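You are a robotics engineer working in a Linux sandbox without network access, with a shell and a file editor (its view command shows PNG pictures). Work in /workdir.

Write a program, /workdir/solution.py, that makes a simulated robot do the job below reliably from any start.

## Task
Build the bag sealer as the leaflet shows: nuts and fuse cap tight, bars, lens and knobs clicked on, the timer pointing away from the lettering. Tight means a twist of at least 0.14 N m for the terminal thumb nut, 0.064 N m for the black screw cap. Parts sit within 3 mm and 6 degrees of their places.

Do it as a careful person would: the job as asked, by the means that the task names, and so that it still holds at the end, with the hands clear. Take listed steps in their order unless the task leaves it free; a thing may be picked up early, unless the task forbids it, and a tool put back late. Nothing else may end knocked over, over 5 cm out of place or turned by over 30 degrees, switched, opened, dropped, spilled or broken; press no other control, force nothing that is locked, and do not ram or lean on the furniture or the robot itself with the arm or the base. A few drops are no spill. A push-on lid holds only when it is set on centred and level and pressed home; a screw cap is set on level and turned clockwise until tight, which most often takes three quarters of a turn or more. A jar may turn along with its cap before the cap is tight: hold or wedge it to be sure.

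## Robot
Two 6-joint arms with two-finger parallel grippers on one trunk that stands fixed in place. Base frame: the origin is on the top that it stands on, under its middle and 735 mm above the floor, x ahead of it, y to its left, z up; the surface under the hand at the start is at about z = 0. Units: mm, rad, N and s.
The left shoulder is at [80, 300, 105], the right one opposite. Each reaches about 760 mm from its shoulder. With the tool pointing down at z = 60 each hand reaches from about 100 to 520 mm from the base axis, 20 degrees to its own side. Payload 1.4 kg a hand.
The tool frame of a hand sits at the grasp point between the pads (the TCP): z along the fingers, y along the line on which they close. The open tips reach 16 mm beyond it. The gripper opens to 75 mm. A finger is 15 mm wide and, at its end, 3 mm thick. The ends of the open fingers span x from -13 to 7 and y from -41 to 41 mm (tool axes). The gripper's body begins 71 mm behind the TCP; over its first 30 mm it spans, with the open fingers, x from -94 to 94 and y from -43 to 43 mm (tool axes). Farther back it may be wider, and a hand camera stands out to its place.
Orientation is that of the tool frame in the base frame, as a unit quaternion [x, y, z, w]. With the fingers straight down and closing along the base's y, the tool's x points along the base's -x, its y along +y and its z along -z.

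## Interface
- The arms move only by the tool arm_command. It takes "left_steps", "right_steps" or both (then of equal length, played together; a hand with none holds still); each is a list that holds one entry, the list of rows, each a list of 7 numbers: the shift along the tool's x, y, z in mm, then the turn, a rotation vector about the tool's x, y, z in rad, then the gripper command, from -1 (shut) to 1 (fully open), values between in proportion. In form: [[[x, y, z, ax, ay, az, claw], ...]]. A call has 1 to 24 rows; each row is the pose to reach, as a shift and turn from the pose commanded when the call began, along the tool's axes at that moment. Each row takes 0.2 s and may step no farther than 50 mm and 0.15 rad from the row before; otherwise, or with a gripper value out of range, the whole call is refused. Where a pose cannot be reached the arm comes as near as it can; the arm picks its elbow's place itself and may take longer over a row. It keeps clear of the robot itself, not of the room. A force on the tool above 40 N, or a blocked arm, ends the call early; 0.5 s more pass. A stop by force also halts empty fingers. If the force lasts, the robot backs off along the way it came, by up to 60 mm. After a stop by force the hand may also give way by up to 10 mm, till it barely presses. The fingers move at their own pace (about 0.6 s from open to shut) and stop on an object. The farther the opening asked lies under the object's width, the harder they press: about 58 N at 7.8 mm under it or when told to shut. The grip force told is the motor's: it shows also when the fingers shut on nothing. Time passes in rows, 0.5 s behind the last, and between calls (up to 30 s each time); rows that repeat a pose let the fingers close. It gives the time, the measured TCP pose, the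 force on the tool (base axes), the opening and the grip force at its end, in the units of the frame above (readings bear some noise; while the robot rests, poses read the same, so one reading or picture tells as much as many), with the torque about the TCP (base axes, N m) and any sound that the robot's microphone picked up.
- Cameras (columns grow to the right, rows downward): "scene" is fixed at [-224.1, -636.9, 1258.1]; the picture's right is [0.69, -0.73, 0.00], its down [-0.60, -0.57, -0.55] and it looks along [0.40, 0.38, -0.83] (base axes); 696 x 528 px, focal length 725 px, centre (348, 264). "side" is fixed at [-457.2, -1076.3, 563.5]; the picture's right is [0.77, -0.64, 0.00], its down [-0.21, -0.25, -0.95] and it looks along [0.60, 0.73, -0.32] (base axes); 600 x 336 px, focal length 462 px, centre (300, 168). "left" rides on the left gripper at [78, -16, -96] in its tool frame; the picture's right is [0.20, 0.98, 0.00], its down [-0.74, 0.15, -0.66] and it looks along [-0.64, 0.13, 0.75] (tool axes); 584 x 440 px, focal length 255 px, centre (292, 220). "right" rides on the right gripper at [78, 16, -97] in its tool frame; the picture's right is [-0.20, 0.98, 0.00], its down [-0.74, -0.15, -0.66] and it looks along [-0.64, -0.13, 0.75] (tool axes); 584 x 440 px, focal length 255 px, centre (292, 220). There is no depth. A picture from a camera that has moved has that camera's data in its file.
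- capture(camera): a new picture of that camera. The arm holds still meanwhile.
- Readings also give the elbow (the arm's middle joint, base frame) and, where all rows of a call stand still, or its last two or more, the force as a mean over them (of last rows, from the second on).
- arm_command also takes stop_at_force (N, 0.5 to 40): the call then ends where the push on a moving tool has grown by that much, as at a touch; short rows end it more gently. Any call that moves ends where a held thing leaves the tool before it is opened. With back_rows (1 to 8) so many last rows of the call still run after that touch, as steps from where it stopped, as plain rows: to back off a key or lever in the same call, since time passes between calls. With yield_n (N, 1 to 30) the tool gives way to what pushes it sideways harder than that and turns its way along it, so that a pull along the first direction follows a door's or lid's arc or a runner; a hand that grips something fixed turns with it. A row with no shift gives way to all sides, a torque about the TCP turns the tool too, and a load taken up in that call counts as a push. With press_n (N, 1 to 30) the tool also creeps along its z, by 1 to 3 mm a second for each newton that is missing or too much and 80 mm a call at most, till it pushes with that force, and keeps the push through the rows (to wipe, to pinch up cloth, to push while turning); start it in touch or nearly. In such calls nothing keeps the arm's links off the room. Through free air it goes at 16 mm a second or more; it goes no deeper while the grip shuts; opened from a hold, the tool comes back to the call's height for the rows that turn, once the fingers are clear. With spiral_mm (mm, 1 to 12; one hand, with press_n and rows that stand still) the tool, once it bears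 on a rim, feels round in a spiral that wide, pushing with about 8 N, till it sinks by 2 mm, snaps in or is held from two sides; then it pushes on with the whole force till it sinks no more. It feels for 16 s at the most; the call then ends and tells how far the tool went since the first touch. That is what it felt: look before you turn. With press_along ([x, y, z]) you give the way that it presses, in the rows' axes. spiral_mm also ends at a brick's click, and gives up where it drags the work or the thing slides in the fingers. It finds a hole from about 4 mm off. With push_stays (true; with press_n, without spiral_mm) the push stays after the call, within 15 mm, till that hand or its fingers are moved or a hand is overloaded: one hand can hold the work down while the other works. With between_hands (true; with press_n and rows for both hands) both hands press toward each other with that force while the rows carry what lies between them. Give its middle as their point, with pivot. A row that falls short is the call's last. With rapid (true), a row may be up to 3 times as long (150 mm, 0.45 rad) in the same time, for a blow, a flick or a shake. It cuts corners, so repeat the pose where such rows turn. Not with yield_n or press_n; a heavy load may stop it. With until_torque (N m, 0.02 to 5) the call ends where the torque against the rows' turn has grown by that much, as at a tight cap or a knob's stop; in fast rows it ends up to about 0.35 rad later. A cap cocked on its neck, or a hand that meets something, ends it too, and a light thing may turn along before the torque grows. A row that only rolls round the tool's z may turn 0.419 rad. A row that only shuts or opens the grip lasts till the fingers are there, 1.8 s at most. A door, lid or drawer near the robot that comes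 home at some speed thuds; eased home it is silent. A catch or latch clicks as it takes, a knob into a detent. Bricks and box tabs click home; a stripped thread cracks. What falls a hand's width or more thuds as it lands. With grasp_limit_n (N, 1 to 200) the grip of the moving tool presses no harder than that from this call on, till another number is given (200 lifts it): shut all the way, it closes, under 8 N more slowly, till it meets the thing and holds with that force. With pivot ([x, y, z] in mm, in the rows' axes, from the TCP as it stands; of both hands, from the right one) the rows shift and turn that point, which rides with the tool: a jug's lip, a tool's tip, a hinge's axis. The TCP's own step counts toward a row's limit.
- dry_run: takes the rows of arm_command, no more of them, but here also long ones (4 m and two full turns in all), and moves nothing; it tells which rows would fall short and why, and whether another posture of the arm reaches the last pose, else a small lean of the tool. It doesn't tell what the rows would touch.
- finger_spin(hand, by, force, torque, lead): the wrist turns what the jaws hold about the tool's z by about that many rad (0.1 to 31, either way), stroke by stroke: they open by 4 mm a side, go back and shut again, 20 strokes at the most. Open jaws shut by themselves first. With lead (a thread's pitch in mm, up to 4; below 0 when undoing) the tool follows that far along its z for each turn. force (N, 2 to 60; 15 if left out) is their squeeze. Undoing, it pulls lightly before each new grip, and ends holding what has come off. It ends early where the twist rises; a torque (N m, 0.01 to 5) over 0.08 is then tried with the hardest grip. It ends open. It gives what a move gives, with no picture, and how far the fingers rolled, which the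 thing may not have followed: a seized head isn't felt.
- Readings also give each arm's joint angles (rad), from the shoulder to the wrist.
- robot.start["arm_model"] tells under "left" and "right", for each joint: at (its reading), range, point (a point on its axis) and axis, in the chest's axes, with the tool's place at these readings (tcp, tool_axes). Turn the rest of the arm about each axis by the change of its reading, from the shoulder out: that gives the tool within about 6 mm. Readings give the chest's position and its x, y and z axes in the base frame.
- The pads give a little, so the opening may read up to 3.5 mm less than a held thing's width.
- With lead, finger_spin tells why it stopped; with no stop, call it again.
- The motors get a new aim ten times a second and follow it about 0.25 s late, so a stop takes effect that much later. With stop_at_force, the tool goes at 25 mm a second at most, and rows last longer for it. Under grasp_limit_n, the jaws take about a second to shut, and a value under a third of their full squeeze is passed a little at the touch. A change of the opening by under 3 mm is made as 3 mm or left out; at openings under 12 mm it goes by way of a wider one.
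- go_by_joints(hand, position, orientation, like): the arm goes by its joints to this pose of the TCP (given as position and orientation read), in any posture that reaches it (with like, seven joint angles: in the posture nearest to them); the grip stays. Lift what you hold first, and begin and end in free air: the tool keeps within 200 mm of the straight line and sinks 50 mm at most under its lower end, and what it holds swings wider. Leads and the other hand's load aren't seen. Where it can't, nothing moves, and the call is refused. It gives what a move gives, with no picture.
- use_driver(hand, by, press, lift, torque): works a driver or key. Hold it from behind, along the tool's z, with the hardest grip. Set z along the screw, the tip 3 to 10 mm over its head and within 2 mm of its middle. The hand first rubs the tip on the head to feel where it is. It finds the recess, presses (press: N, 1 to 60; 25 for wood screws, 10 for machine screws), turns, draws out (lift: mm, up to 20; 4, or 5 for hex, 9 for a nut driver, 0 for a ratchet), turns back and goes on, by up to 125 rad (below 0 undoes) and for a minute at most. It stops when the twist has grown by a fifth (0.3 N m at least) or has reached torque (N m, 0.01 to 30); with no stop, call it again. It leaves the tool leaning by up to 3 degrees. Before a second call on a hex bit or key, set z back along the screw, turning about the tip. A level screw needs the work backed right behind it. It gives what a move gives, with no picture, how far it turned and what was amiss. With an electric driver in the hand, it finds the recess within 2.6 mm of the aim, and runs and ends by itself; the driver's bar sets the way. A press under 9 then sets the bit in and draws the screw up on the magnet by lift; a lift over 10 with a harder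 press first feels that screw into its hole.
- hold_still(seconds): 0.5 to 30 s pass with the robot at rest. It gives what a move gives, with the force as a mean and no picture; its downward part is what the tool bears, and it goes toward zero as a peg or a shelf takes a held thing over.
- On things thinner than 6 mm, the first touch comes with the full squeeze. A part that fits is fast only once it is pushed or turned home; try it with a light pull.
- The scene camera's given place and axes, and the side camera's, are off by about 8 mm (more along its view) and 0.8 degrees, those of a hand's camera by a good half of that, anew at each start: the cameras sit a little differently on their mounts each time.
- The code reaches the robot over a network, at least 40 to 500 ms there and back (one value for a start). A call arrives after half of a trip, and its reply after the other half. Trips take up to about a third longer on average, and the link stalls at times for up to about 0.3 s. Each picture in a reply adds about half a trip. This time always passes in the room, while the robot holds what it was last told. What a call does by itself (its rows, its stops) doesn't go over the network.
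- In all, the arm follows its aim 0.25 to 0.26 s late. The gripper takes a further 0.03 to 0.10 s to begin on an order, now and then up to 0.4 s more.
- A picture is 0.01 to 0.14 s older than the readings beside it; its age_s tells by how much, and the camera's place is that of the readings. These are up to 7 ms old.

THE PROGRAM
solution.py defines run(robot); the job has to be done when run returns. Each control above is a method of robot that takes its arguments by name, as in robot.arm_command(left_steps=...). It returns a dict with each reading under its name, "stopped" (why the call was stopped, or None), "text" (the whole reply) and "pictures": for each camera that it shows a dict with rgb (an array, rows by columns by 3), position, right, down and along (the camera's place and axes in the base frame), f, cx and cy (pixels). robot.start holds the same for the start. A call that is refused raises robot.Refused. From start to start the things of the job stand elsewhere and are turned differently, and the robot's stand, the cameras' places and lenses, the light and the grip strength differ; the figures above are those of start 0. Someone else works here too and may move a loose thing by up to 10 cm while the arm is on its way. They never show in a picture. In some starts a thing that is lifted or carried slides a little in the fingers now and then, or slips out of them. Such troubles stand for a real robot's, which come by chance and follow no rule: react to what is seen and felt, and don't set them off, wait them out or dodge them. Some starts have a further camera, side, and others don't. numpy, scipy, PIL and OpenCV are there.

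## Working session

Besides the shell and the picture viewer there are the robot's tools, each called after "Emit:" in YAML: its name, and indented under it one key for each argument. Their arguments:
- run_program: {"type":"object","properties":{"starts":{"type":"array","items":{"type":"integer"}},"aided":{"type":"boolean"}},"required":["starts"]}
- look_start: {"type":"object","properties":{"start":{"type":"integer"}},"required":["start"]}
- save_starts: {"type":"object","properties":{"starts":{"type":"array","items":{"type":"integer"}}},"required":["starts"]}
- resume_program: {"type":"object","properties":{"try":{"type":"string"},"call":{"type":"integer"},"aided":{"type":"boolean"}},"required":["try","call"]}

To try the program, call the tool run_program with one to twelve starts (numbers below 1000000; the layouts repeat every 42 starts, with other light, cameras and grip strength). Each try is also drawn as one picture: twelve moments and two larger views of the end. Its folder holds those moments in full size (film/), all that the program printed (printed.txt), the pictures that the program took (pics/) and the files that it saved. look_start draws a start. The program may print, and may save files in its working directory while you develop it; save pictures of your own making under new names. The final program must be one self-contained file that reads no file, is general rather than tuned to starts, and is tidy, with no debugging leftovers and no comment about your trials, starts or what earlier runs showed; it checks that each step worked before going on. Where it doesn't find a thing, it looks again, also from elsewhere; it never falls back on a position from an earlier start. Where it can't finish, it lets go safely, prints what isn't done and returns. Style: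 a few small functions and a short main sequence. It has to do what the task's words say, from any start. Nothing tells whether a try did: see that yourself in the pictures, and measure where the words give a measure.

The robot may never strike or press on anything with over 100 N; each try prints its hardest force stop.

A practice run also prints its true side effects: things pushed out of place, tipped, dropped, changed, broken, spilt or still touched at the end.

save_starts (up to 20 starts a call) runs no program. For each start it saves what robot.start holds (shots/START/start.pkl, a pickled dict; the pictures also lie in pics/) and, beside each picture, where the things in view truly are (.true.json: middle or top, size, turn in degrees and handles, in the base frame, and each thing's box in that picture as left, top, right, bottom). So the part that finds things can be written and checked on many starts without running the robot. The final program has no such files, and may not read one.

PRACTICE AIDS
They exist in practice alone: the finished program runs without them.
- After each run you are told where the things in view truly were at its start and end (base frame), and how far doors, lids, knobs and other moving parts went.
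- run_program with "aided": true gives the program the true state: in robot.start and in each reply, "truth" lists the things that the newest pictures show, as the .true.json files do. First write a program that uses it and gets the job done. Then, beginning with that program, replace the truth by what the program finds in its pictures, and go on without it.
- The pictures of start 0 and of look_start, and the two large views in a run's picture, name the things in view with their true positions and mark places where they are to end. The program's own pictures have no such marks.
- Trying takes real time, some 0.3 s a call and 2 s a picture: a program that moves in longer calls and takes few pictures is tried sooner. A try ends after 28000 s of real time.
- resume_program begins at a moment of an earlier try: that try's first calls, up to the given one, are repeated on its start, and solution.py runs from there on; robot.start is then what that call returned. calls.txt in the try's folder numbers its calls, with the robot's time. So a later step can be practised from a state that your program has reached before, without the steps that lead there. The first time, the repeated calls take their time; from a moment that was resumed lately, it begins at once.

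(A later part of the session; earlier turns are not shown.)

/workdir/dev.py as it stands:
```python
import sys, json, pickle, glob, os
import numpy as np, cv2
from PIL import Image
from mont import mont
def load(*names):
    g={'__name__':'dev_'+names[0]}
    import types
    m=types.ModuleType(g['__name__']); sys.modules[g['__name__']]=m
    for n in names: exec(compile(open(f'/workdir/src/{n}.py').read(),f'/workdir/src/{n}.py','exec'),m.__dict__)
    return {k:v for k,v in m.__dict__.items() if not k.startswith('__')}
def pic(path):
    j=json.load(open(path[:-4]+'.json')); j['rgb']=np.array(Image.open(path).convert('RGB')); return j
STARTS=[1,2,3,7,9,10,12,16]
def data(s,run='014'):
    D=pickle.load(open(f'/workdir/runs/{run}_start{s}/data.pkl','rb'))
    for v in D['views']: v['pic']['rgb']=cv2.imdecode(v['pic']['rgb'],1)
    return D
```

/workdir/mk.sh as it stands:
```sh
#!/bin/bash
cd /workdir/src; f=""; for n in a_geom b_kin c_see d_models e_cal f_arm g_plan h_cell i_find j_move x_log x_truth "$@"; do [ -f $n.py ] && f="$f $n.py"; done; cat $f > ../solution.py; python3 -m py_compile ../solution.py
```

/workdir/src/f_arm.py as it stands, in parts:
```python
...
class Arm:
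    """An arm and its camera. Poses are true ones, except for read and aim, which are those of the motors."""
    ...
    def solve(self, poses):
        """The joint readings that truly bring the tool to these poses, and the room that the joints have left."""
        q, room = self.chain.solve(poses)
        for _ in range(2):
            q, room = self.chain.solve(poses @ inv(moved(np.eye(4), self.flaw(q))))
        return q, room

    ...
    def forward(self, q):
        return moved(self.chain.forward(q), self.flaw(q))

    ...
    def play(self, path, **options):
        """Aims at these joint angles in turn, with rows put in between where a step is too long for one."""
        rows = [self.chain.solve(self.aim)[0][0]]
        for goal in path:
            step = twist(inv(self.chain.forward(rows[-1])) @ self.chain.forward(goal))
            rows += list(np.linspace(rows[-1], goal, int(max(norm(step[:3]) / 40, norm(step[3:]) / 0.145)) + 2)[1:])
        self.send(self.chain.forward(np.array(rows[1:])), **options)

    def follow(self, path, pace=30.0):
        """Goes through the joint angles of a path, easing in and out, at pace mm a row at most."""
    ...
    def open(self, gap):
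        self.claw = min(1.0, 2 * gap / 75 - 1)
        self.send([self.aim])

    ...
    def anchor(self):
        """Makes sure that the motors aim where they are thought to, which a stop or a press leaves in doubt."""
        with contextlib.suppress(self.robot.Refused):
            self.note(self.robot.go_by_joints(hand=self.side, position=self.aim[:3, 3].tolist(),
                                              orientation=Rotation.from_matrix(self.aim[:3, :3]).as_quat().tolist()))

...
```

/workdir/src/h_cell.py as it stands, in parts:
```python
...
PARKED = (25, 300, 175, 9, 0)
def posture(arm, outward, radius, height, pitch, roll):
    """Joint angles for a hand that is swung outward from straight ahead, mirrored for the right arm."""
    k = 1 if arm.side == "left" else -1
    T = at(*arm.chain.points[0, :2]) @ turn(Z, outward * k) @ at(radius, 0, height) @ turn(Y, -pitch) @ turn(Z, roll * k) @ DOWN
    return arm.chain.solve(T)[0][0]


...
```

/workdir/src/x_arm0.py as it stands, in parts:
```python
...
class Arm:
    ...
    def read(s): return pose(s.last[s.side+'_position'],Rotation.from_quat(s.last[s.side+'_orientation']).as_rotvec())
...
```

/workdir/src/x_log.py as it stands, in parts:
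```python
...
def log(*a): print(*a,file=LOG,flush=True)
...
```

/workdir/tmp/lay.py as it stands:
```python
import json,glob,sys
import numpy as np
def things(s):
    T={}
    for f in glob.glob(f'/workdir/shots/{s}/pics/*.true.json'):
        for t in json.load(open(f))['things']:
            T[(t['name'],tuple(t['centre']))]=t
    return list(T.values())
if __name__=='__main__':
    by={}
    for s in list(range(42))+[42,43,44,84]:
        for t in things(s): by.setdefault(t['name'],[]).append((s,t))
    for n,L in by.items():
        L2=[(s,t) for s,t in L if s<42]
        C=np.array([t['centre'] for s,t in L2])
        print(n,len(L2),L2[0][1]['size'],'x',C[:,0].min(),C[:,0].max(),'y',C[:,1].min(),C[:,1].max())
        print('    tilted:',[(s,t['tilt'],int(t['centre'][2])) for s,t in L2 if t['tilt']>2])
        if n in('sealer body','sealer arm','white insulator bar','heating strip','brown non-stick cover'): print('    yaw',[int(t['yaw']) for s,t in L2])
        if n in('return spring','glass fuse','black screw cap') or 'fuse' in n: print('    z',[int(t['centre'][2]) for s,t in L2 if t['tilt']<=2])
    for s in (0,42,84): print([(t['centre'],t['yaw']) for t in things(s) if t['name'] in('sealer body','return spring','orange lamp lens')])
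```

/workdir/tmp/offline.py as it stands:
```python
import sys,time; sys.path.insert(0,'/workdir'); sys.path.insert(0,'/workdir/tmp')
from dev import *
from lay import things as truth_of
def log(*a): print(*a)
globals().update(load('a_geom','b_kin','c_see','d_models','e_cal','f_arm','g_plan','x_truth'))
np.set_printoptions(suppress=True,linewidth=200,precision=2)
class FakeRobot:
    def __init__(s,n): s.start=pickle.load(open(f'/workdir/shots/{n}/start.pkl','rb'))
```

```bash
cd /workdir && cat > lg.sh <<'EOF'
#!/bin/bash
# lg.sh run start from-pattern nlines [exclude]
grep -v ">> stops so far: [0-9]* \[" /workdir/runs/$1_start$2/log.txt | sed -n "/$3/,\$p" | grep -vE "${5:-XXXX}" | sed -E 's/array|np.float64//g; s/ +/ /g; s/\[ /[/g; s/-0\. /0 /g; s/\. / /g' | head -${4:-40} | cut -c1-170
EOF
./lg.sh 020 1 "^== cover" 150 "locate|measure|see h[0-9][0-9]"
```

```text
== cover t 1075.6 cpu 39
plan cover left take 0.3 on 0.7 direct 1.0 spots 0 contact [0 0 13.5] tilt 0.0 inset 7
 see h0 [0.6 0.6 0.6] [-1.4 0 1.1 -0.4 0 -0.3] miss [-0.4 1.1 1.9 -0.2 0 -0.2]
 gap 18.7 width 19 15.8
 miss [0 0.6 3.5 -0.6 0.9 4.8] tilt 0.9 t 1119.8
 miss [0.2 -0.2 3.9 1 -0.5 4.8] tilt 0.9 t 1135.9
 miss [-0.3 -0.5 4 -0.3 -0.4 4.9] tilt 0.5 t 1152.1
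 miss [0.5 0.8 0.2 0.8 0.7 0.3] tilt 0.4 t 1161.9
 lined [0.2 -0.2 21.9] tilt 0.5 yaw 0.1 F [-0.3 -0.1 -0.2] gap 18.7
 lowered [-0.8 0.2 14.2] tilt 0.9 yaw 0.2 F [-0.4 -2 0.9] gap 18.7
 slid [-0.6 0.1 11.1] tilt 1.0 yaw 0.1 F [0.4 -0.8 0.1] gap 18.7
 slid [-0.2 -0.2 9.5] tilt 1.0 yaw 0.0 F [-1.3 -0.9 1.2] gap 18.7
 stirred [2.4 -0.3 7.7] tilt 0.8 yaw -0.0 F [-0.8 -0.6 1.3] gap 18.7
 slid [3.4 0.8 6.4] tilt 0.7 yaw 0.1 F [1.3 1.7 3.9] gap 18.7
 stirred [8.7 0.4 6 ] tilt 1.9 yaw -0.0 F [-0.2 -0.8 2.9] gap 18.7
 slid [8.6 0.5 5.8] tilt 1.8 yaw 0.2 F [1.5 0.5 4.8] gap 18.7
 stirred [10.9 -0.8 5.1] tilt 2.5 yaw 0.2 F [-1.6 -2.4 2.2] gap 18.7
 slid [10.6 -0.4 4.6] tilt 2.5 yaw 0.2 F [0.9 0.7 3.4] gap 18.7
 TRUE cover (([9.3, -0.2, 5 ]), 3, (-180.0))
 miss [0.7 0.6 6.7 0.9 0.5 4.6] tilt 1.3 t 1192.2
 miss [-0.8 -0.4 -0.8 -1 -0.3 -1.5] tilt 0.3 t 1202.0
 miss [0.4 0.3 -0.2 0.3 0.3 -1.6] tilt 0.7 t 1204.0
 lined [0.7 -0.1 22.5] tilt 1.3 yaw 0.0 F [-1.5 -0.7 -1.1] gap 18.7
 lowered [1.5 -1.4 14.4] tilt 0.6 yaw -0.2 F [-2.4 -2.5 -0.6] gap 18.7
 slid [1.1 -0.1 10.7] tilt 0.6 yaw 0.1 F [0.3 1.1 0.4] gap 18.7
 slid [0.6 0.7 6.6] tilt 0.7 yaw 0.2 F [1 0.5 0.6] gap 18.7
 slid [1 -0.1 4.5] tilt 0.5 yaw 0.3 F [0.7 0.7 0.4] gap 18.7
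 stirred [2.2 -1.5 3.3] tilt 1.0 yaw 0.3 F [-0.3 -1 1.7] gap 18.7
 slid [1.3 -0.6 0.4] tilt 1.0 yaw 0.3 F [-0.6 -0.9 0.2] gap 18.7
 TRUE cover (([0.8, -0.9, 1 ]), 1, (-180.0))
 TRUE cover (([0.8, -0.9, 0 ]), 0, (-180.0))
== bar t 1220.5 cpu 44
plan bar right take 0.6 on 1.9 direct 2.5 spots 0 contact [0 0 25] tilt -7.5 inset 11
 see h0 [0.7 0.6 0.7] [-0.9 0 -0.6 -0.7 -0.1 0 ] miss [-0.1 -0.3 -0.3 0.2 0.1 0.4]
 gap 9.0 width 9.4 49.5
 miss [-0.9 1.7 0.5 -1 1.7 1.6] tilt 0.7 t 1268.0
 miss [0.8 0.2 -0.6 1.3 0 0.1] tilt 0.4 t 1274.7
 miss [0.5 -0.6 1.1 0.8 -0.7 1.1] tilt 0.1 t 1281.4
 miss [-0.5 -0.2 1.5 -0.9 0 1.3] tilt 0.4 t 1283.4
 lined [0.5 0 13.2] tilt 1.0 yaw -0.2 F [1.2 -0.1 -0.2] gap 9.0
 lowered [0.1 0.7 7.9] tilt 0.2 yaw 0.1 F [-2 0.3 -0.6] gap 9.0
 slid [-0.1 0.2 5.1] tilt 0.1 yaw -0.0 F [1.7 0.2 0.1] gap 9.0
 TRUE bar (([0.8, -0.9, 6.6]), 0, (0.0))
 push 6 [0 0.9 3.6] tilt 0.1 yaw -0.1 F [1.2 -0.2 2.5] gap 9.0
 push 10 [0.4 0.4 0.3] tilt 0.1 yaw -0.1 F [0.4 0.1 7.4] gap 9.0
 push 14 [-0.1 0.6 -0.4] tilt 0.3 yaw 0.1 F [-0.4 0.1 11.8] gap 9.0
 push 18 [0.2 0.8 -0.8] tilt 0.3 yaw 0.2 F [-0.2 -0.5 16.9] gap 9.0
 >> heard: snap ['heard']
 push 22 [0.1 0.8 -2.4] tilt 0.3 yaw -0.0 F [-0.3 0.7 20.8] gap 9.0
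 push 26 [-1.1 0.9 -3.5] tilt 0.6 yaw 0.1 F [-3.2 0.5 24.4] gap 9.0
 push 30 [-2.4 1.8 -7.7] tilt 1.3 yaw 0.3 F [-0.8 0.5 28.5] gap 9.0
 push 33 [-2.3 2 -8.2] tilt 1.2 yaw 0.2 F [3.1 0 34.2] gap 9.0
 relaxed [0.4 -0.4 -0.6] tilt 0.4 yaw 0.1 F [2.4 -0.9 1.7] gap 9.0
 TRUE bar (([-0.5, -0.4, 0.6]), 0, (0.0))
 TRUE bar (([-0.5, -0.4, 0.6]), 0, (0.0))
== bar t 1309.6 cpu 48
plan bar right take 0.7 on 1.9 direct 2.5 spots 0 contact [0 0 25] tilt -7.5 inset 11
 see h0 [0.7 0.6 0.7] [-0.7 0.9 0 -0.6 0 0 ] miss [0.4 -0.6 1.3 0.2 -0.1 0 ]
 gap 9.0 width 9.4 50.0
 miss [1.3 0.9 0.9 1.4 0.8 3.4] tilt 1.3 t 1358.7
 miss [-0.7 -1.5 2 -0.7 -1.5 0.9] tilt 0.6 t 1375.0
 miss [0 -0.4 1.6 0 -0.4 1.1] tilt 0.5 t 1377.0
 lined [0.7 0.3 13.3] tilt 1.2 yaw 0.0 F [1.6 -0.4 1.2] gap 9.0
 lowered [0.1 0 7.9] tilt 0.3 yaw -0.1 F [-2 0.4 1.3] gap 9.0
 slid [-0.4 1.1 4.7] tilt 0.4 yaw 0.2 F [0.8 0 0.6] gap 9.0
 TRUE bar (([0.3, 0 , 5.6]), 1, (0.0))
 push 6 [0.2 0.7 1.7] tilt 0.4 yaw 0.1 F [0 -1 3.5] gap 9.0
 push 10 [-0.7 1.1 0.7] tilt 0.5 yaw 0.2 F [1.8 -0.8 10.2] gap 9.0
 push 14 [-0.4 0.7 0.2] tilt 0.5 yaw 0.1 F [0.4 -0.1 12.9] gap 9.0
 >> heard: snap ['heard']
 push 18 [-0.3 1.5 -1.3] tilt 0.4 yaw 0.3 F [1.2 -0.5 18 ] gap 9.0
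 push 22 [-0.8 2.3 -1.9] tilt 0.6 yaw 0.4 F [0.4 -1 23.3] gap 9.0
 push 26 [-2.3 2.2 -3.4] tilt 0.7 yaw 0.3 F [-1.2 -0.5 24.9] gap 9.0
 push 30 [-2.8 2.4 -6.5] tilt 1.0 yaw 0.4 F [2.6 -1.2 29.6] gap 9.0
 push 33 [-2.7 2.4 -7.4] tilt 1.0 yaw 0.4 F [1.9 0.1 33.8] gap 9.0
 relaxed [-0.1 0.8 -0.3] tilt 0.7 yaw 0.3 F [2.8 0.1 2.6] gap 9.0
 TRUE bar (([-0.6, -0.4, 0.6]), 0, (0.0))
 TRUE bar (([-0.6, -0.4, 0.6]), 0, (0.0))
== spring t 1396.6 cpu 51
plan spring left take 0.2 on 0.4 direct 0.6 spots 0 contact [0 0 31] tilt -7.5 inset 7
 see h0 [0.7 0.7 0.7] [-1.3 -1.2 1.9 0.1 -0.3 0 ] miss [0.5 0.4 -0.6 -0.1 -0.8 0.2]
 gap 17.2 width 17 14.3
 miss [-0.2 0.9 1.5] tilt 0.3 t 1427.3
 miss [0.1 -0.2 1.4] tilt 0.6 t 1430.8
 lined [0.1 0 21 ] tilt 0.5 F [0.6 1.3 0.4] gap 17.2
 lowered [-0.6 -0.4 13.1] tilt 1.2 F [-3.4 -0.2 0.3] gap 17.2
 slid [0 0 9.2] tilt 1.1 F [1.6 0 0.7] gap 17.2
 slid [0.2 0.7 5.4] tilt 1.0 F [0.1 0.3 0.8] gap 17.2
 slid [-0.4 -0.2 1.5] tilt 1.0 F [-1 0.6 0.7] gap 17.2
 slid [-0.4 -0.4 1.2] tilt 1.0 F [0.4 0.2 -0.4] gap 17.2
 stirred [-0.3 0.4 1.3] tilt 0.9 F [0.9 0.2 5.1] gap 17.2
 slid [-0.4 0.6 1.2] tilt 1.1 F [-0.3 -0.5 3 ] gap 17.2
 stirred [-0.6 -1 1.1] tilt 1.0 F [1.4 0.1 3 ] gap 17.2
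 TRUE spring (([0.5, 0 , 0.5]), 2, (-129.0))
 TRUE spring (([0.5, 0 , 0.5]), 0, (-129.0))
== fuse t 1452.9 cpu 54
plan fuse right take 0.6 on 1.0 direct 1.7 spots 0 contact [0 0 27] tilt -15.0 inset 11
 see h0 [0.5 0.6 0.5] [-1.1 -0.1 1.7 -0.1 0 0 ] miss [-0.3 0.1 -0.4 -0.2 -0.1 0 ]
 gap 5.5 width 6 15.6
 miss [3 2.7 4.6] tilt 1.3 t 1493.3
 miss [-1 -3.4 3.9] tilt 1.1 t 1509.4
 miss [0.7 0.6 0.9] tilt 1.5 t 1514.4
 miss [0.6 0.8 0.3] tilt 1.1 t 1530.8
 lined [0.6 0.1 21.8] tilt 2.0 F [3.3 -0.4 2.3] gap 5.5
 lowered [-0.9 -0.6 18.7] tilt 1.6 F [1.3 0.1 2.8] gap 5.5
 slid [-0.2 -0.6 10.5] tilt 1.5 F [2.1 0.5 0.5] gap 5.5
 slid [-0.2 -0.2 0.8] tilt 1.4 F [2.3 -0.8 -0.4] gap 5.5
 TRUE fuse (([1., 0., 2.]), 1, (45.0))
 TRUE fuse (([0.1, -0.4, -2 ]), 0, (45.0))
== timer t 1542.5 cpu 57
plan timer right take 1.0 on 1.1 direct 2.0 spots 0 contact [0 0 11] tilt -22.5 inset 11
TROUBLE the right arm has no free way
== lens t 1550.7 cpu 58
plan lens right take 0.4 on 1.1 direct 1.6 spots 0 contact [0 0 7.5] tilt 0.0 inset 11
TROUBLE the right arm has no free way
== cap t 1559.5 cpu 60
plan cap right take 1.2 on 9.5 direct inf spots 180 contact [0 0 20] tilt 90.0 inset 11
TROUBLE the right arm has no free way
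== lever t 1582.7 cpu 76
plan lever left take 0.6 on 1.7 direct 2.3 spots 0 contact [60 0 3.5] tilt 0.0 inset 11
 see h0 [0.7 0.7 0.6] [0.5 -1.1 -0.6 0.4 0.1 -0.2] miss [-0.1 -0.3 0.7 -0.2 0 -0.1]
 gap 25.7 width 25.4 50.0
 miss [2.8 0.3 2.3 2.9 0.1 1.7] tilt 1.8 t 1626.6
 miss [1.5 -0.7 1.8 0.8 -0.2 2.6] tilt 0.4 t 1643.0
 miss [-1.4 3.6 5.3 0.3 1.9 1.3] tilt 2.5 t 1652.8
 miss [0.8 -3.1 -1.2 -0.6 -1.4 5.7] tilt 3.3 t 1669.0
 lined [0.5 -0.3 25.9] tilt 0.4 yaw -0.1 F [0.7 1 -1 ] gap 25.7
 lowered [1.1 -0.3 21.2] tilt 0.8 yaw -0.2 F [-0.6 -0.3 0.5] gap 25.7
 slid [0.3 -1.8 14.7] tilt 1.0 yaw 0.5 F [-1.8 -1.1 -0.7] gap 25.7
 slid [1.1 -1.6 10.1] tilt 0.8 yaw 0.5 F [0.5 1.6 0.4] gap 25.7
 slid [1.5 -1.2 4.5] tilt 0.7 yaw 0.6 F [0.5 1.6 0.7] gap 25.7
 slid [0.6 -1.4 3.8] tilt 1.2 yaw 0.6 F [1.6 0.7 3.2] gap 25.7
 slid [-0.2 -1 4 ] tilt 1.2 yaw 0.4 F [0.7 0.7 2.5] gap 25.7
 stirred [0.3 -1.3 3.8] tilt 1.1 yaw 0.6 F [1.6 0.5 4.2] gap 25.7
 slid [0.7 -1.3 3.8] tilt 1.4 yaw 0.4 F [-0.1 1.1 3.2] gap 25.7
 stirred [0.8 -1.4 3.6] tilt 1.3 yaw 0.6 F [-0.4 -1 3.9] gap 25.7
 TRUE lever (([-0.3, -0.5, 4.2]), 11, (0.0))
 TRUE lever (([-2.5, -0.5, -0.8]), 8, (-1.0))
== pin t 1708.4 cpu 80
plan pin right take 0.6 on 6.3 direct 6.9 spots 0 contact [0 0 11] tilt -97.5 inset 11
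 see h0 [0.6 0.5 0.5] [-2.1 -0.6 -1.4 0.6 -1.2 -2.1] miss [-2.7 5 0.9 -1 -0.7 -0.3]
 gap 16.8 width 17.4 50.2
 miss [4.6 0.2 0.2] tilt 0.2 t 1776.4
 miss [-0.9 1.9 -1.3] tilt 1.2 t 1783.0
 miss [-0.9 0 -2 ] tilt 1.7 t 1789.7
 miss [1.1 0.1 -1.3] tilt 1.6 t 1793.1
 lined [-1.8 -1.2 51.6] tilt 0.5 F [0.8 -3.9 1.2] gap 16.8
 slid [0.2 1.1 47.3] tilt 0.7 F [1.5 -4.6 0.6] gap 16.8
 slid [3 4.6 42.5] tilt 0.8 F [0.7 -4.3 0.4] gap 16.8
 slid [4.3 6.2 42.5] tilt 0.4 F [1.4 -5.9 0.7] gap 16.8
```

```bash
cd /workdir && python3 -c "
from PIL import Image
a=Image.open('start0/pics/000_side.png').resize((1200,672)); a.save('tmp/m.png')"; ./lg.sh 020 1 "^== pin" 110 "locate|measure|see h[0-9][0-9]" | tail -n +12; ./lg.sh 020 0 "^== insul" 75 "locate|measure|see h[0-9][0-9]"
```

```text
 slid [4.3 6.2 42.5] tilt 0.4 F [1.4 -5.9 0.7] gap 16.8
 stirred [4.2 6.2 40.9] tilt 0.3 F [0.8 -2.8 2.9] gap 16.8
 slid [6.6 9.6 42.5] tilt 0.9 F [1.8 -5.5 1.7] gap 16.8
 stirred [6.3 7.9 41 ] tilt 0.6 F [0.4 -0.3 2.9] gap 16.8
 slid [6.6 7 42.5] tilt 1.4 F [-0.3 -4.5 1.3] gap 16.8
 stirred [8.2 2.8 40.8] tilt 0.9 F [0.6 1 3 ] gap 16.8
 slid [10.6 6.2 42.2] tilt 1.7 F [0.9 -4.5 2.2] gap 16.8
 TRUE pin (([-2.7, -45.6, -17 ]), 30, (2.0))
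 miss [-0.2 1.8 -1.1] tilt 0.7 t 1821.7
 miss [-0.5 0.6 -1.8] tilt 1.2 t 1823.5
 miss [0.7 -0.1 -1.7] tilt 1.4 t 1827.0
 lined [-2 -1.2 51.9] tilt 0.7 F [1 -5.5 0.2] gap 16.8
 slid [0.2 1.2 48.4] tilt 0.8 F [1.1 -4.9 1.2] gap 16.8
 slid [1.7 3 44.2] tilt 0.6 F [0.2 -2.3 0.4] gap 16.8
 slid [3.8 6.5 40.8] tilt 0.4 F [1.8 -4.3 0.8] gap 16.8
 slid [5.1 7.8 40.7] tilt 0.9 F [0.6 -6 1.3] gap 16.8
 stirred [5.1 7.8 38.8] tilt 0.6 F [0.2 -1.4 3.1] gap 16.8
 slid [7.6 11 40.2] tilt 1.5 F [1.7 -3.8 1.3] gap 16.8
 stirred [7.4 6.6 38.9] tilt 1.2 F [-0.4 0.5 3.2] gap 16.8
 slid [9.5 9.1 40.3] tilt 2.0 F [0.3 0.7 1.2] gap 16.8
 stirred [9.1 -0.3 38.9] tilt 1.5 F [1 -6.1 4.3] gap 16.8
 slid [11.7 3.3 40.2] tilt 2.2 F [0.7 -2.2 0.9] gap 16.8
 TRUE pin (([-5.9, -46 , -16 ]), 30, (3.0))
 miss [2.1 1.1 -1.9] tilt 0.3 t 1855.5
 miss [0.1 0.1 -2 ] tilt 0.5 t 1871.7
 lined [-1.8 -0.7 51.2] tilt 0.2 F [-0.2 -6.2 1.1] gap 16.8
 slid [1.7 4.2 48.4] tilt 0.6 F [0.4 0.3 1 ] gap 16.8
 slid [5.5 10.1 43.2] tilt 0.4 F [1.2 -2.9 0.6] gap 16.8
 slid [8.6 14.7 41.1] tilt 0.5 F [0.9 2.2 1.8] gap 16.8
 slid [9.2 15.6 40.8] tilt 1.1 F [0.5 -3.7 1.9] gap 16.8
 stirred [9.9 16 39.2] tilt 0.9 F [0.6 -2 3 ] gap 16.8
 slid [10.3 16.3 40.5] tilt 1.4 F [0.9 -3.8 1 ] gap 16.8
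 stirred [10.7 12.9 39.3] tilt 1.3 F [0.4 0.2 4.1] gap 16.8
 slid [12 14 40.4] tilt 1.9 F [0.3 -0.2 0.9] gap 16.8
 stirred [12.3 6.1 39.4] tilt 1.6 F [0 1.9 3.1] gap 16.8
 slid [14 8.5 40.7] tilt 2.5 F [0.2 0.6 1 ] gap 16.8
 TRUE pin (([-2.7, -45.6, -21 ]), 28, (4.0))
TROUBLE the pin does not go in
== knob t 1907.1 cpu 85
plan knob right take 1.1 on 0.9 direct 2.0 spots 0 contact [0 0 26] tilt -30.0 inset 7
 see h0 [0.6 0.6 0.6] [-1 -0.9 -1.1 0 0.2 0 ] miss [0.7 -0.5 0.3 0.5 0.1 0.1]
 gap 38.2 width 39 49.7
 miss [2.1 1.5 -1.1] tilt 0.7 t 1940.7
 miss [-0.8 1.4 -0.6] tilt 0.6 t 1956.9
 miss [0.1 -0.3 -0.6] tilt 0.4 t 1958.8
 lined [-1.6 0.4 17.1] tilt 1.2 F [0.3 -1 0.7] gap 38.2
 lowered [0.8 0.9 10.1] tilt 0.4 F [-1.2 -0.5 0.5] gap 38.2
 slid [-0.5 0.7 4.6] tilt 0.8 F [2 -1 1.6] gap 38.2
 TRUE knob (([-1.1, -0.5, 7.6]), 11, (131.0))
 swung [1.1 0.8 9 ] tilt 0.8 F [2.8 0.7 3 ] gap 38.2
 TRUE knob (([7.4, -2.1, -31.4]), 1, (132.0))
 push 6 [-1.7 2.8 4.3] tilt 1.2 F [1 -0.2 2.4] gap 38.2
 push 10 [-2.1 2.9 1.8] tilt 1.3 F [2.3 -0.7 8.9] gap 38.2
 push 14 [-3.1 3.5 0.5] tilt 1.5 F [0.7 -1.7 14 ] gap 38.2
 push 18 [-4.5 4.1 -0.8] tilt 1.7 F [0.9 -1.3 17.6] gap 38.2
 push 22 [-6.7 3.9 -5.4] tilt 2.7 F [0.9 -2.2 19.8] gap 38.2
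 push 26 [-7.2 4.3 -6.2] tilt 2.8 F [-1 -1.4 24.6] gap 38.2
 push 30 [-7.7 5.1 -6.7] tilt 2.8 F [-0.2 -1.3 29.5] gap 38.2
 push 33 [-8.4 5.1 -7.4] tilt 3.0 F [-1.8 -1.7 33.3] gap 38.2
 relaxed [-1.9 0 2.4] tilt 1.3 F [0.5 -1 3.5] gap 38.2
 TRUE knob (([9.2, -1.2, -37.4]), 2, (132.0))
 TRUE knob (([10.1, -0.8, -38.4]), 6, (136.0))
end cpu 88.341147412
== insulator t 75.9 cpu 18
plan insulator left take 1.1 on 1.4 direct 2.5 spots 0 contact [-22 0 10.5] tilt -15.0 inset 11
 see h0 [0.7 0.7 0.7] [1.7 0.9 -0.4 0.1 -0.7 -0.2] miss [0 -0.7 1.7 0.8 -0.1 -0.1]
 gap 13.4 width 14 25.8
 miss [0.7 -3.6 4.6 0.1 -3.8 10.3] tilt 2.8 t 117.3
 miss [1.2 -2.1 4.8 0.8 -2.1 6.2] tilt 0.7 t 133.4
 miss [1.6 -0.7 2.1 1.6 -0.7 2.9] tilt 0.6 t 149.4
 miss [-1.4 -0.9 1.1 -1.5 -0.9 1.4] tilt 0.2 t 165.8
 lined [0.5 0.3 10 ] tilt 0.5 yaw 0.0 F [-0.2 0.6 -0.1] gap 13.2
 lowered [-0.9 -0.1 8.1] tilt 0.2 yaw 0.2 F [0.1 0.8 2.5] gap 13.2
 slid [-1 -0.3 7.6] tilt 0.6 yaw 0.2 F [4 2.2 2.9] gap 13.2
 stirred [-6.5 -0.8 5.8] tilt 0.6 yaw 0.5 F [3.4 1.5 3.9] gap 13.2
 slid [-6.3 -1.1 6.4] tilt 0.2 yaw 0.4 F [1.9 1.1 3.4] gap 13.2
 stirred [-9 -2.6 5.4] tilt 1.0 yaw 0.2 F [5.5 1.6 6.2] gap 13.2
 slid [-9.2 -2.1 5.8] tilt 0.8 yaw 0.2 F [7.3 3.1 5.8] gap 13.2
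 stirred [-8.1 -2.7 5.5] tilt 0.9 yaw -0.7 F [0.1 1.3 5.6] gap 13.2
 slid [-9.3 -0.8 6 ] tilt 0.7 yaw -0.0 F [1.4 0.8 3 ] gap 13.2
 TRUE insulator (([-9.1, -0.1, 6 ]), 1, (179.0))
 miss [-1.2 -1.5 -0.1 -1.7 -1.6 0.7] tilt 0.5 t 200.0
 miss [-0.1 -0.7 -0.2 -0.4 -0.7 0.4] tilt 0.4 t 209.8
 miss [0.5 1 0 1.1 1.1 -0.1] tilt 0.7 t 225.9
 miss [1.1 0.5 0.2 1.5 0.5 0 ] tilt 0.8 t 238.7
 lined [-1.4 -1.7 7.1] tilt 0.2 yaw -0.1 F [-0.9 -0.5 -2 ] gap 13.2
 lowered [-2.3 -0.2 7.1] tilt 0.3 yaw 0.1 F [-2.9 -2 -0.6] gap 13.2
 slid [-2.6 -1.3 5.4] tilt 0.2 yaw 0.1 F [-1.1 0.2 1.3] gap 13.2
 stirred [-2.6 -0.5 5.1] tilt 0.1 yaw 0.1 F [-2.3 -0.9 3.4] gap 13.2
 slid [-3 -0.4 4.8] tilt 0.2 yaw -0.0 F [7.5 2.2 6 ] gap 13.4
 stirred [-4.3 -1.5 4 ] tilt 0.3 yaw 0.1 F [-1.7 -0.9 1.7] gap 13.2
 slid [-4.8 -1.1 3.9] tilt 0.3 yaw 0.1 F [5.9 2.8 5.8] gap 13.2
 stirred [-3.2 0 3.7] tilt 0.2 yaw -0.3 F [-0.4 -0.7 3.2] gap 13.2
 slid [-3.3 -0.8 3.8] tilt 0.3 yaw -0.3 F [4.2 2.2 6.1] gap 13.2
 TRUE insulator (([-4.1, -0.7, 4 ]), 3, (179.0))
 miss [-0.3 -1.4 -1.6 -0.5 -1.4 2.8] tilt 2.1 t 278.7
 miss [1.2 -1.2 2.8 1.2 -1.2 6.1] tilt 1.5 t 294.8
 miss [0.1 -1.6 4.3 -0.1 -1.7 6.6] tilt 1.1 t 310.8
 miss [0.9 -2.7 5.7 0.8 -2.7 7.1] tilt 0.7 t 326.8
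 lined [0.3 0 12.8] tilt 0.7 yaw 0.1 F [-1.3 -1.2 -2.2] gap 13.2
 lowered [-1.2 1.5 5.9] tilt 0.3 yaw 0.3 F [-2.1 -1.1 0.1] gap 13.2
 slid [-0.9 1.2 1 ] tilt 0.3 yaw 0.3 F [0.2 0.2 0.4] gap 13.2
 TRUE insulator (([-0.1, -0.2, 2 ]), 1, (-180.0))
 TRUE insulator (([-0.1, -0.2, 0 ]), 0, (-180.0))
== strip t 335.4 cpu 24
plan strip left take 1.3 on 2.3 direct 3.7 spots 0 contact [-64 0 0.8] tilt -15.0 inset 11
 see h0 [0.6 0.6 0.5] [-0.9 0.9 1.6 -0.3 -0.3 -0.2] miss [0.4 1.2 0.2 -0.2 0 0.2]
 gap 5.1 width 6 19.1
 miss [2.1 -3.7 12.6 5.1 -15 65 ] tilt 25.9 t 373.4
 miss [0.5 -2 3.4 0.1 -2.1 2.4] tilt 0.5 t 390.3
 miss [-1.4 -0.8 0.7 -2 -0.9 0.8] tilt 0.6 t 398.5
 miss [0.1 1.2 12.3 2.3 -5.6 54 ] tilt 20.3 t 403.5
 lined [-9 -10 10.5] tilt 3.3 yaw 0.5 F [-0.7 -2 0.6] gap 5.1
 lowered [-9 -10.1 10.5] tilt 3.4 yaw 0.4 F [-2.5 -4.3 1.1] gap 5.1
 slid [-8.9 -10.8 7.9] tilt 3.8 yaw 0.6 F [0.4 -0.1 2 ] gap 5.1
 slid [-10.3 -11.8 4.2] tilt 4.2 yaw 0.6 F [1.4 1.4 1.3] gap 5.1
 TRUE strip (([-32.2, -7.3, 70.3]), 41, (-176.0))
 TRUE strip (([14.1, -114.8, -77.7]), 180, (-164.0))
== nut t 426.2 cpu 27
plan nut left take 0.5 on 2.4 direct 2.9 spots 0 contact [0 0 10] tilt -7.5 inset 11
 see h0 [0.7 0.6 0.6] [-3.5 0.4 0.6 -0.3 0 0 ] miss [-0.6 -0.5 -1 0.1 -0.7 -0.2]
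 gap 19.8 width 20.7 27.9
TROUBLE the left arm has no free way
== nut t 454.5 cpu 29
plan nut left take 4.1 on 2.0 direct 6.1 spots 0 contact [0 0 10] tilt -37.5 inset 11
TROUBLE the left arm has no free way
== cover t 461.5 cpu 30
plan cover left take 1.3 on 1.2 direct 2.5 spots 0 contact [0 0 13.5] tilt -22.5 inset 11
TROUBLE the left arm has no free way
== bar t 468.9 cpu 30
plan bar right take 0.6 on 1.0 direct 1.6 spots 0 contact [0 0 25] tilt -7.5 inset 11
TROUBLE the left arm has no free way
== bar t 475.9 cpu 31
plan bar right take 0.7 on 0.9 direct 1.7 spots 0 contact [0 0 25] tilt -7.5 inset 11
TROUBLE the left arm has no free way
== spring t 482.7 cpu 31
plan spring left take 0.5 on 0.6 direct 1.1 spots 0 contact [0 0 31] tilt -15.0 inset 7
TROUBLE the left arm has no free way
```

View /workdir/tmp/m.png

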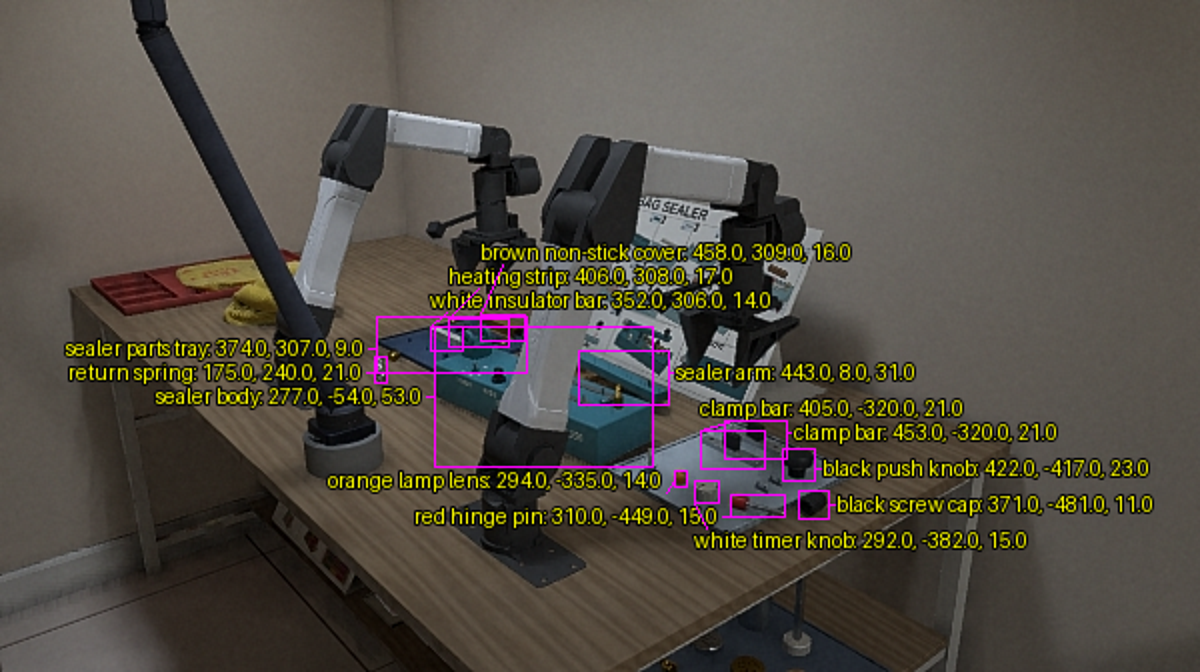

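```bash
cd /workdir && cat > src/e7.py <<'EOF'
def run(robot):
    REC=[]; rng=np.random.default_rng(int(abs(robot.start['left_position'][0]*10)))
    for side in ('left','right'):
        arm=Arm(robot,side); arm.anchor(); arm.open(30)
        for k,(r,z,p,roll) in enumerate([(330,150,8,0),(170,130,-5,60),(250,120,0,-60),(330,110,-15,0),(400,120,10,40),(470,130,30,0),(540,130,45,-30),(600,130,60,0),(330,120,40,0)]):
            q0=posture(arm,35,r,z,p,roll); arm.follow([q0]); aim=q0.copy(); s=rng.choice([-1,1],6)
            def go(d,rows,hold):
                nonlocal aim
                path=[aim+d*(i+1)/rows for i in range(rows)]+[aim+d]*hold; before=arm.q.copy(); b2=arm.chain.solve(arm.read)[0][0]; arm.play(path)
                REC.append(dict(side=side,k=k,aim0=aim.copy(),d=d,rows=rows,hold=hold,q0=b2,q=arm.chain.solve(arm.read)[0][0],t=arm.reply['t'],F=arm.reply[side+'_wrist_force'],read=arm.read)); aim=aim+d
            for sg in (1,-1):
                go(sg*s*(0.04 if sg>0 else 0.075),3,1); go(sg*s*0.0,2,0); go(sg*s*0.02,2,1)
                for _ in range(4): go(sg*s*0.003,1,1)
        arm.follow([posture(arm,*PARKED)])
    pickle.dump(REC,open('rec.pkl','wb'))
EOF
./mk.sh e7
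```

```text
(no output)
```

Emit:
run_program:
  starts: [0,1]

```text
start 0: the program crashed; ended at 59 s after 49 calls; force stops 0; side effects: none; picture: runs/021_start0/film.png
truly, at the start (base frame, mm): sealer body middle [277.0, -54.0, 53.0], turned -83.0 degrees; white insulator bar middle [352.0, 306.0, 14.0], turned -88.0 degrees; heating strip middle [406.0, 308.0, 17.0], turned -88.0 degrees; brown non-stick cover middle [458.0, 309.0, 16.0], turned -88.0 degrees; return spring middle [175.0, 240.0, 21.0], turned 144.0 degrees; sealer arm middle [443.0, 8.0, 31.0], turned -93.0 degrees; red hinge pin middle [310.0, -449.0, 15.0], turned -159.0 degrees; terminal thumb nut middle [236.0, 310.0, 7.0], turned -8.0 degrees; terminal thumb nut middle [470.0, 391.0, 13.0], turned -90.0 degrees; clamp bar middle [405.0, -320.0, 21.0], turned -90.0 degrees; clamp bar middle [453.0, -320.0, 21.0], turned -90.0 degrees; black push knob middle [422.0, -417.0, 23.0], turned -30.0 degrees; black screw cap middle [371.0, -481.0, 11.0], turned -85.0 degrees; orange lamp lens middle [294.0, -335.0, 14.0], turned -166.0 degrees; white timer knob middle [292.0, -382.0, 15.0], turned 78.0 degrees; sealer parts tray middle [374.0, 307.0, 9.0], turned -88.0 degrees
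truly, at the end (base frame, mm): sealer body middle [277.0, -54.0, 53.0], turned -83.0 degrees; white insulator bar middle [352.0, 306.0, 14.0], turned -88.0 degrees; heating strip middle [406.0, 308.0, 17.0], turned -88.0 degrees; brown non-stick cover middle [458.0, 309.0, 16.0], turned -88.0 degrees; return spring middle [175.0, 240.0, 21.0], turned 144.0 degrees; sealer arm middle [443.0, 8.0, 31.0], turned -93.0 degrees; red hinge pin middle [310.0, -449.0, 15.0], turned -159.0 degrees; terminal thumb nut middle [236.0, 310.0, 7.0], turned -8.0 degrees; terminal thumb nut middle [470.0, 391.0, 13.0], turned -90.0 degrees; clamp bar middle [405.0, -320.0, 21.0], turned -90.0 degrees; clamp bar middle [453.0, -320.0, 21.0], turned -90.0 degrees; black push knob middle [422.0, -417.0, 23.0], turned -30.0 degrees; black screw cap middle [371.0, -481.0, 11.0], turned -85.0 degrees; orange lamp lens middle [294.0, -335.0, 14.0], turned -166.0 degrees; white timer knob middle [292.0, -382.0, 15.0], turned 78.0 degrees; sealer fittings tray middle [365.0, -355.0, 9.0], turned -90.0 degrees
Traceback (most recent call last):
  File "solution.py", line 1474, in run
    q0=posture(arm,35,r,z,p,roll); arm.follow([q0]); aim=q0.copy(); s=rng.choice([-1,1],6)
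                                   ~~~~~~~~~~^^^^^^
  File "solution.py", line 615, in follow
    self.play(start + np.outer(share, goal - start))
    ~~~~~~~~~^^^^^^^^^^^^^^^^^^^^^^^^^^^^^^^^^^^^^^^
  File "solution.py", line 604, in play
    self.send(self.chain.forward(np.array(rows[1:])), **options)
    ~~~~~~~~~^^^^^^^^^^^^^^^^^^^^^^^^^^^^^^^^^^^^^^^^^^^^^^^^^^^
  File "solution.py", line 596, in send
    raise Trouble(f"the {self.side} arm was stopped: {why}")
<run_path>.Trouble: the left arm was stopped: out of reach

start 1: the program crashed; ended at 59 s after 49 calls; force stops 0; side effects: none; picture: runs/021_start1/film.png
truly, at the start (base frame, mm): sealer body middle [238.0, 60.0, 53.0], turned -115.0 degrees; white insulator bar middle [343.0, 398.0, 14.0], turned -91.0 degrees; heating strip middle [397.0, 396.0, 17.0], turned -91.0 degrees; brown non-stick cover middle [449.0, 395.0, 16.0], turned -91.0 degrees; return spring middle [259.0, 378.0, 27.0], turned -177.0 degrees; sealer arm middle [421.0, 110.0, 31.0], turned -81.0 degrees; red hinge pin middle [365.0, -349.0, 15.0], turned -7.0 degrees; terminal thumb nut middle [470.0, 314.0, 13.0], turned 84.0 degrees; terminal thumb nut middle [269.0, 491.0, 13.0], turned -137.0 degrees; clamp bar middle [405.0, -220.0, 21.0], turned -90.0 degrees; clamp bar middle [453.0, -220.0, 21.0], turned -90.0 degrees; black push knob middle [440.0, -315.0, 23.0], turned -90.0 degrees; black screw cap middle [218.0, -200.0, 12.0], turned 180.0 degrees; orange lamp lens middle [288.0, -333.0, 14.0], turned -27.0 degrees; white timer knob middle [344.0, -189.0, 15.0], turned -135.0 degrees; sealer fittings tray middle [365.0, -255.0, 9.0], turned -90.0 degrees
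truly, at the end (base frame, mm): sealer body middle [238.0, 60.0, 53.0], turned -115.0 degrees; white insulator bar middle [343.0, 398.0, 14.0], turned -91.0 degrees; heating strip middle [397.0, 396.0, 17.0], turned -91.0 degrees; brown non-stick cover middle [449.0, 395.0, 16.0], turned -91.0 degrees; return spring middle [259.0, 378.0, 27.0], turned -177.0 degrees; sealer arm middle [421.0, 110.0, 31.0], turned -81.0 degrees; red hinge pin middle [365.0, -349.0, 15.0], turned -7.0 degrees; terminal thumb nut middle [470.0, 314.0, 13.0], turned 84.0 degrees; terminal thumb nut middle [269.0, 491.0, 13.0], turned -137.0 degrees; clamp bar middle [405.0, -220.0, 21.0], turned -90.0 degrees; clamp bar middle [453.0, -220.0, 21.0], turned -90.0 degrees; black push knob middle [440.0, -315.0, 23.0], turned -90.0 degrees; black screw cap middle [218.0, -200.0, 12.0], turned 180.0 degrees; orange lamp lens middle [288.0, -333.0, 14.0], turned -27.0 degrees; white timer knob middle [344.0, -189.0, 15.0], turned -135.0 degrees; sealer fittings tray middle [365.0, -255.0, 9.0], turned -90.0 degrees
Traceback (most recent call last):
  File "solution.py", line 1474, in run
    q0=posture(arm,35,r,z,p,roll); arm.follow([q0]); aim=q0.copy(); s=rng.choice([-1,1],6)
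                                   ~~~~~~~~~~^^^^^^
  File "solution.py", line 615, in follow
    self.play(start + np.outer(share, goal - start))
    ~~~~~~~~~^^^^^^^^^^^^^^^^^^^^^^^^^^^^^^^^^^^^^^^
  File "solution.py", line 604, in play
    self.send(self.chain.forward(np.array(rows[1:])), **options)
    ~~~~~~~~~^^^^^^^^^^^^^^^^^^^^^^^^^^^^^^^^^^^^^^^^^^^^^^^^^^^
  File "solution.py", line 596, in send
    raise Trouble(f"the {self.side} arm was stopped: {why}")
<run_path>.Trouble: the left arm was stopped: out of reach
```

```bash
cd /workdir && python3 - <<'EOF'
exec(open('/workdir/tmp/offline.py').read())
globals().update(load('a_geom','b_kin','c_see','d_models','e_cal','f_arm','g_plan','h_cell'))
sys.modules['dev_a_geom'].heard=lambda a:None
R=FakeRobot(0); R.start['arm_model']=data(1)['model'] if 'arm_model' not in R.start else R.start['arm_model']; arm=Arm(R,'left')
print(arm.chain.limits.T)
for r,z,p,roll in [(330,150,8,0),(170,130,0,60),(250,120,3,-60),(330,110,0,0),(400,120,12,40),(470,130,30,0),(540,130,45,-30),(600,130,60,0),(330,120,40,0)]:
    q=posture(arm,35,r,z,p,roll); print(r,z,p,q,arm.chain.solve(arm.chain.forward(q))[1])
EOF
sed -i 's/(170,130,-5,60),(250,120,0,-60),(330,110,-15,0),(400,120,10,40)/(170,130,0,60),(250,120,3,-60),(330,110,0,0),(400,120,12,40)/' src/e7.py; ./mk.sh e7
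```

```text
[[-2.58 -1.54  0.03 -1.54  0.03 -2.06]
 [ 3.02  2.06  3.05  1.54  3.11  2.06]]
330 150 8 [-0.61  0.27  1.4   1.33  1.57 -0.  ] [0.21]
170 130 0 [-0.81 -0.29  2.05  1.38  1.57  0.85] [0.16]
250 120 3 [-0.47 -0.04  1.88  1.25  1.58 -0.9 ] [0.29]
330 110 0 [-0.61  0.4   1.41  1.34  1.57 -0.  ] [0.2]
400 120 12 [-0.68  0.44  1.3   1.19  1.56  0.63] [0.34]
470 130 30 [-0.61  0.46  1.28  0.88  1.57 -0.  ] [0.66]
540 130 45 [-0.56  0.5   1.36  0.51  1.61 -0.49] [1.03]
600 130 60 [-0.61  0.58  1.38  0.13  1.57 -0.  ] [1.35]
330 120 40 [-0.61 -0.23  2.16  0.52  1.57 -0.  ] [0.89]
```

Emit:
run_program:
  starts: [0,1]
  aided: true

```text
start 0: the program ran to its end; ended at 320 s after 276 calls; force stops 0; side effects: none; picture: runs/022_start0/film.png
truly, at the start (base frame, mm): sealer body middle [277.0, -54.0, 53.0], turned -83.0 degrees; white insulator bar middle [352.0, 306.0, 14.0], turned -88.0 degrees; heating strip middle [406.0, 308.0, 17.0], turned -88.0 degrees; brown non-stick cover middle [458.0, 309.0, 16.0], turned -88.0 degrees; return spring middle [175.0, 240.0, 21.0], turned 144.0 degrees; sealer arm middle [443.0, 8.0, 31.0], turned -93.0 degrees; red hinge pin middle [310.0, -449.0, 15.0], turned -159.0 degrees; terminal thumb nut middle [236.0, 310.0, 7.0], turned -8.0 degrees; terminal thumb nut middle [470.0, 391.0, 13.0], turned -90.0 degrees; clamp bar middle [405.0, -320.0, 21.0], turned -90.0 degrees; clamp bar middle [453.0, -320.0, 21.0], turned -90.0 degrees; black push knob middle [422.0, -417.0, 23.0], turned -30.0 degrees; black screw cap middle [371.0, -481.0, 11.0], turned -85.0 degrees; orange lamp lens middle [294.0, -335.0, 14.0], turned -166.0 degrees; white timer knob middle [292.0, -382.0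, 15.0], turned 78.0 degrees; sealer parts tray middle [374.0, 307.0, 9.0], turned -88.0 degrees
truly, at the end (base frame, mm): sealer body middle [277.0, -54.0, 53.0], turned -83.0 degrees; white insulator bar middle [352.0, 306.0, 14.0], turned -88.0 degrees; heating strip middle [406.0, 308.0, 17.0], turned -88.0 degrees; brown non-stick cover middle [458.0, 309.0, 16.0], turned -88.0 degrees; return spring middle [175.0, 240.0, 21.0], turned 144.0 degrees; sealer arm middle [443.0, 8.0, 31.0], turned -93.0 degrees; red hinge pin middle [310.0, -449.0, 15.0], turned -159.0 degrees; terminal thumb nut middle [236.0, 310.0, 7.0], turned -8.0 degrees; terminal thumb nut middle [470.0, 391.0, 13.0], turned -90.0 degrees; clamp bar middle [405.0, -320.0, 21.0], turned -90.0 degrees; clamp bar middle [453.0, -320.0, 21.0], turned -90.0 degrees; black push knob middle [422.0, -417.0, 23.0], turned -30.0 degrees; black screw cap middle [371.0, -481.0, 11.0], turned -85.0 degrees; orange lamp lens middle [294.0, -335.0, 14.0], turned -166.0 degrees; white timer knob middle [292.0, -382.0, 15.0], turned 78.0 degrees; sealer fittings tray middle [365.0, -355.0, 9.0], turned -90.0 degrees

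start 1: the program ran to its end; ended at 322 s after 276 calls; force stops 0; side effects: none; picture: runs/022_start1/film.png
truly, at the start (base frame, mm): sealer body middle [238.0, 60.0, 53.0], turned -115.0 degrees; white insulator bar middle [343.0, 398.0, 14.0], turned -91.0 degrees; heating strip middle [397.0, 396.0, 17.0], turned -91.0 degrees; brown non-stick cover middle [449.0, 395.0, 16.0], turned -91.0 degrees; return spring middle [259.0, 378.0, 27.0], turned -177.0 degrees; sealer arm middle [421.0, 110.0, 31.0], turned -81.0 degrees; red hinge pin middle [365.0, -349.0, 15.0], turned -7.0 degrees; terminal thumb nut middle [470.0, 314.0, 13.0], turned 84.0 degrees; terminal thumb nut middle [269.0, 491.0, 13.0], turned -137.0 degrees; clamp bar middle [405.0, -220.0, 21.0], turned -90.0 degrees; clamp bar middle [453.0, -220.0, 21.0], turned -90.0 degrees; black push knob middle [440.0, -315.0, 23.0], turned -90.0 degrees; black screw cap middle [218.0, -200.0, 12.0], turned 180.0 degrees; orange lamp lens middle [288.0, -333.0, 14.0], turned -27.0 degrees; white timer knob middle [344.0, -189.0, 15.0], turned -135.0 degrees; sealer fittings tray middle [365.0, -255.0, 9.0], turned -90.0 degrees
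truly, at the end (base frame, mm): sealer body middle [238.0, 60.0, 53.0], turned -115.0 degrees; white insulator bar middle [343.0, 398.0, 14.0], turned -91.0 degrees; heating strip middle [397.0, 396.0, 17.0], turned -91.0 degrees; brown non-stick cover middle [449.0, 395.0, 16.0], turned -91.0 degrees; return spring middle [259.0, 378.0, 27.0], turned -177.0 degrees; sealer arm middle [421.0, 110.0, 31.0], turned -81.0 degrees; red hinge pin middle [365.0, -349.0, 15.0], turned -7.0 degrees; terminal thumb nut middle [470.0, 314.0, 13.0], turned 84.0 degrees; terminal thumb nut middle [269.0, 491.0, 13.0], turned -137.0 degrees; clamp bar middle [405.0, -220.0, 21.0], turned -90.0 degrees; clamp bar middle [453.0, -220.0, 21.0], turned -90.0 degrees; black push knob middle [440.0, -315.0, 23.0], turned -90.0 degrees; black screw cap middle [218.0, -200.0, 12.0], turned 180.0 degrees; orange lamp lens middle [288.0, -333.0, 14.0], turned -27.0 degrees; white timer knob middle [344.0, -189.0, 15.0], turned -135.0 degrees; sealer parts tray middle [365.0, 397.0, 9.0], turned -91.0 degrees
```

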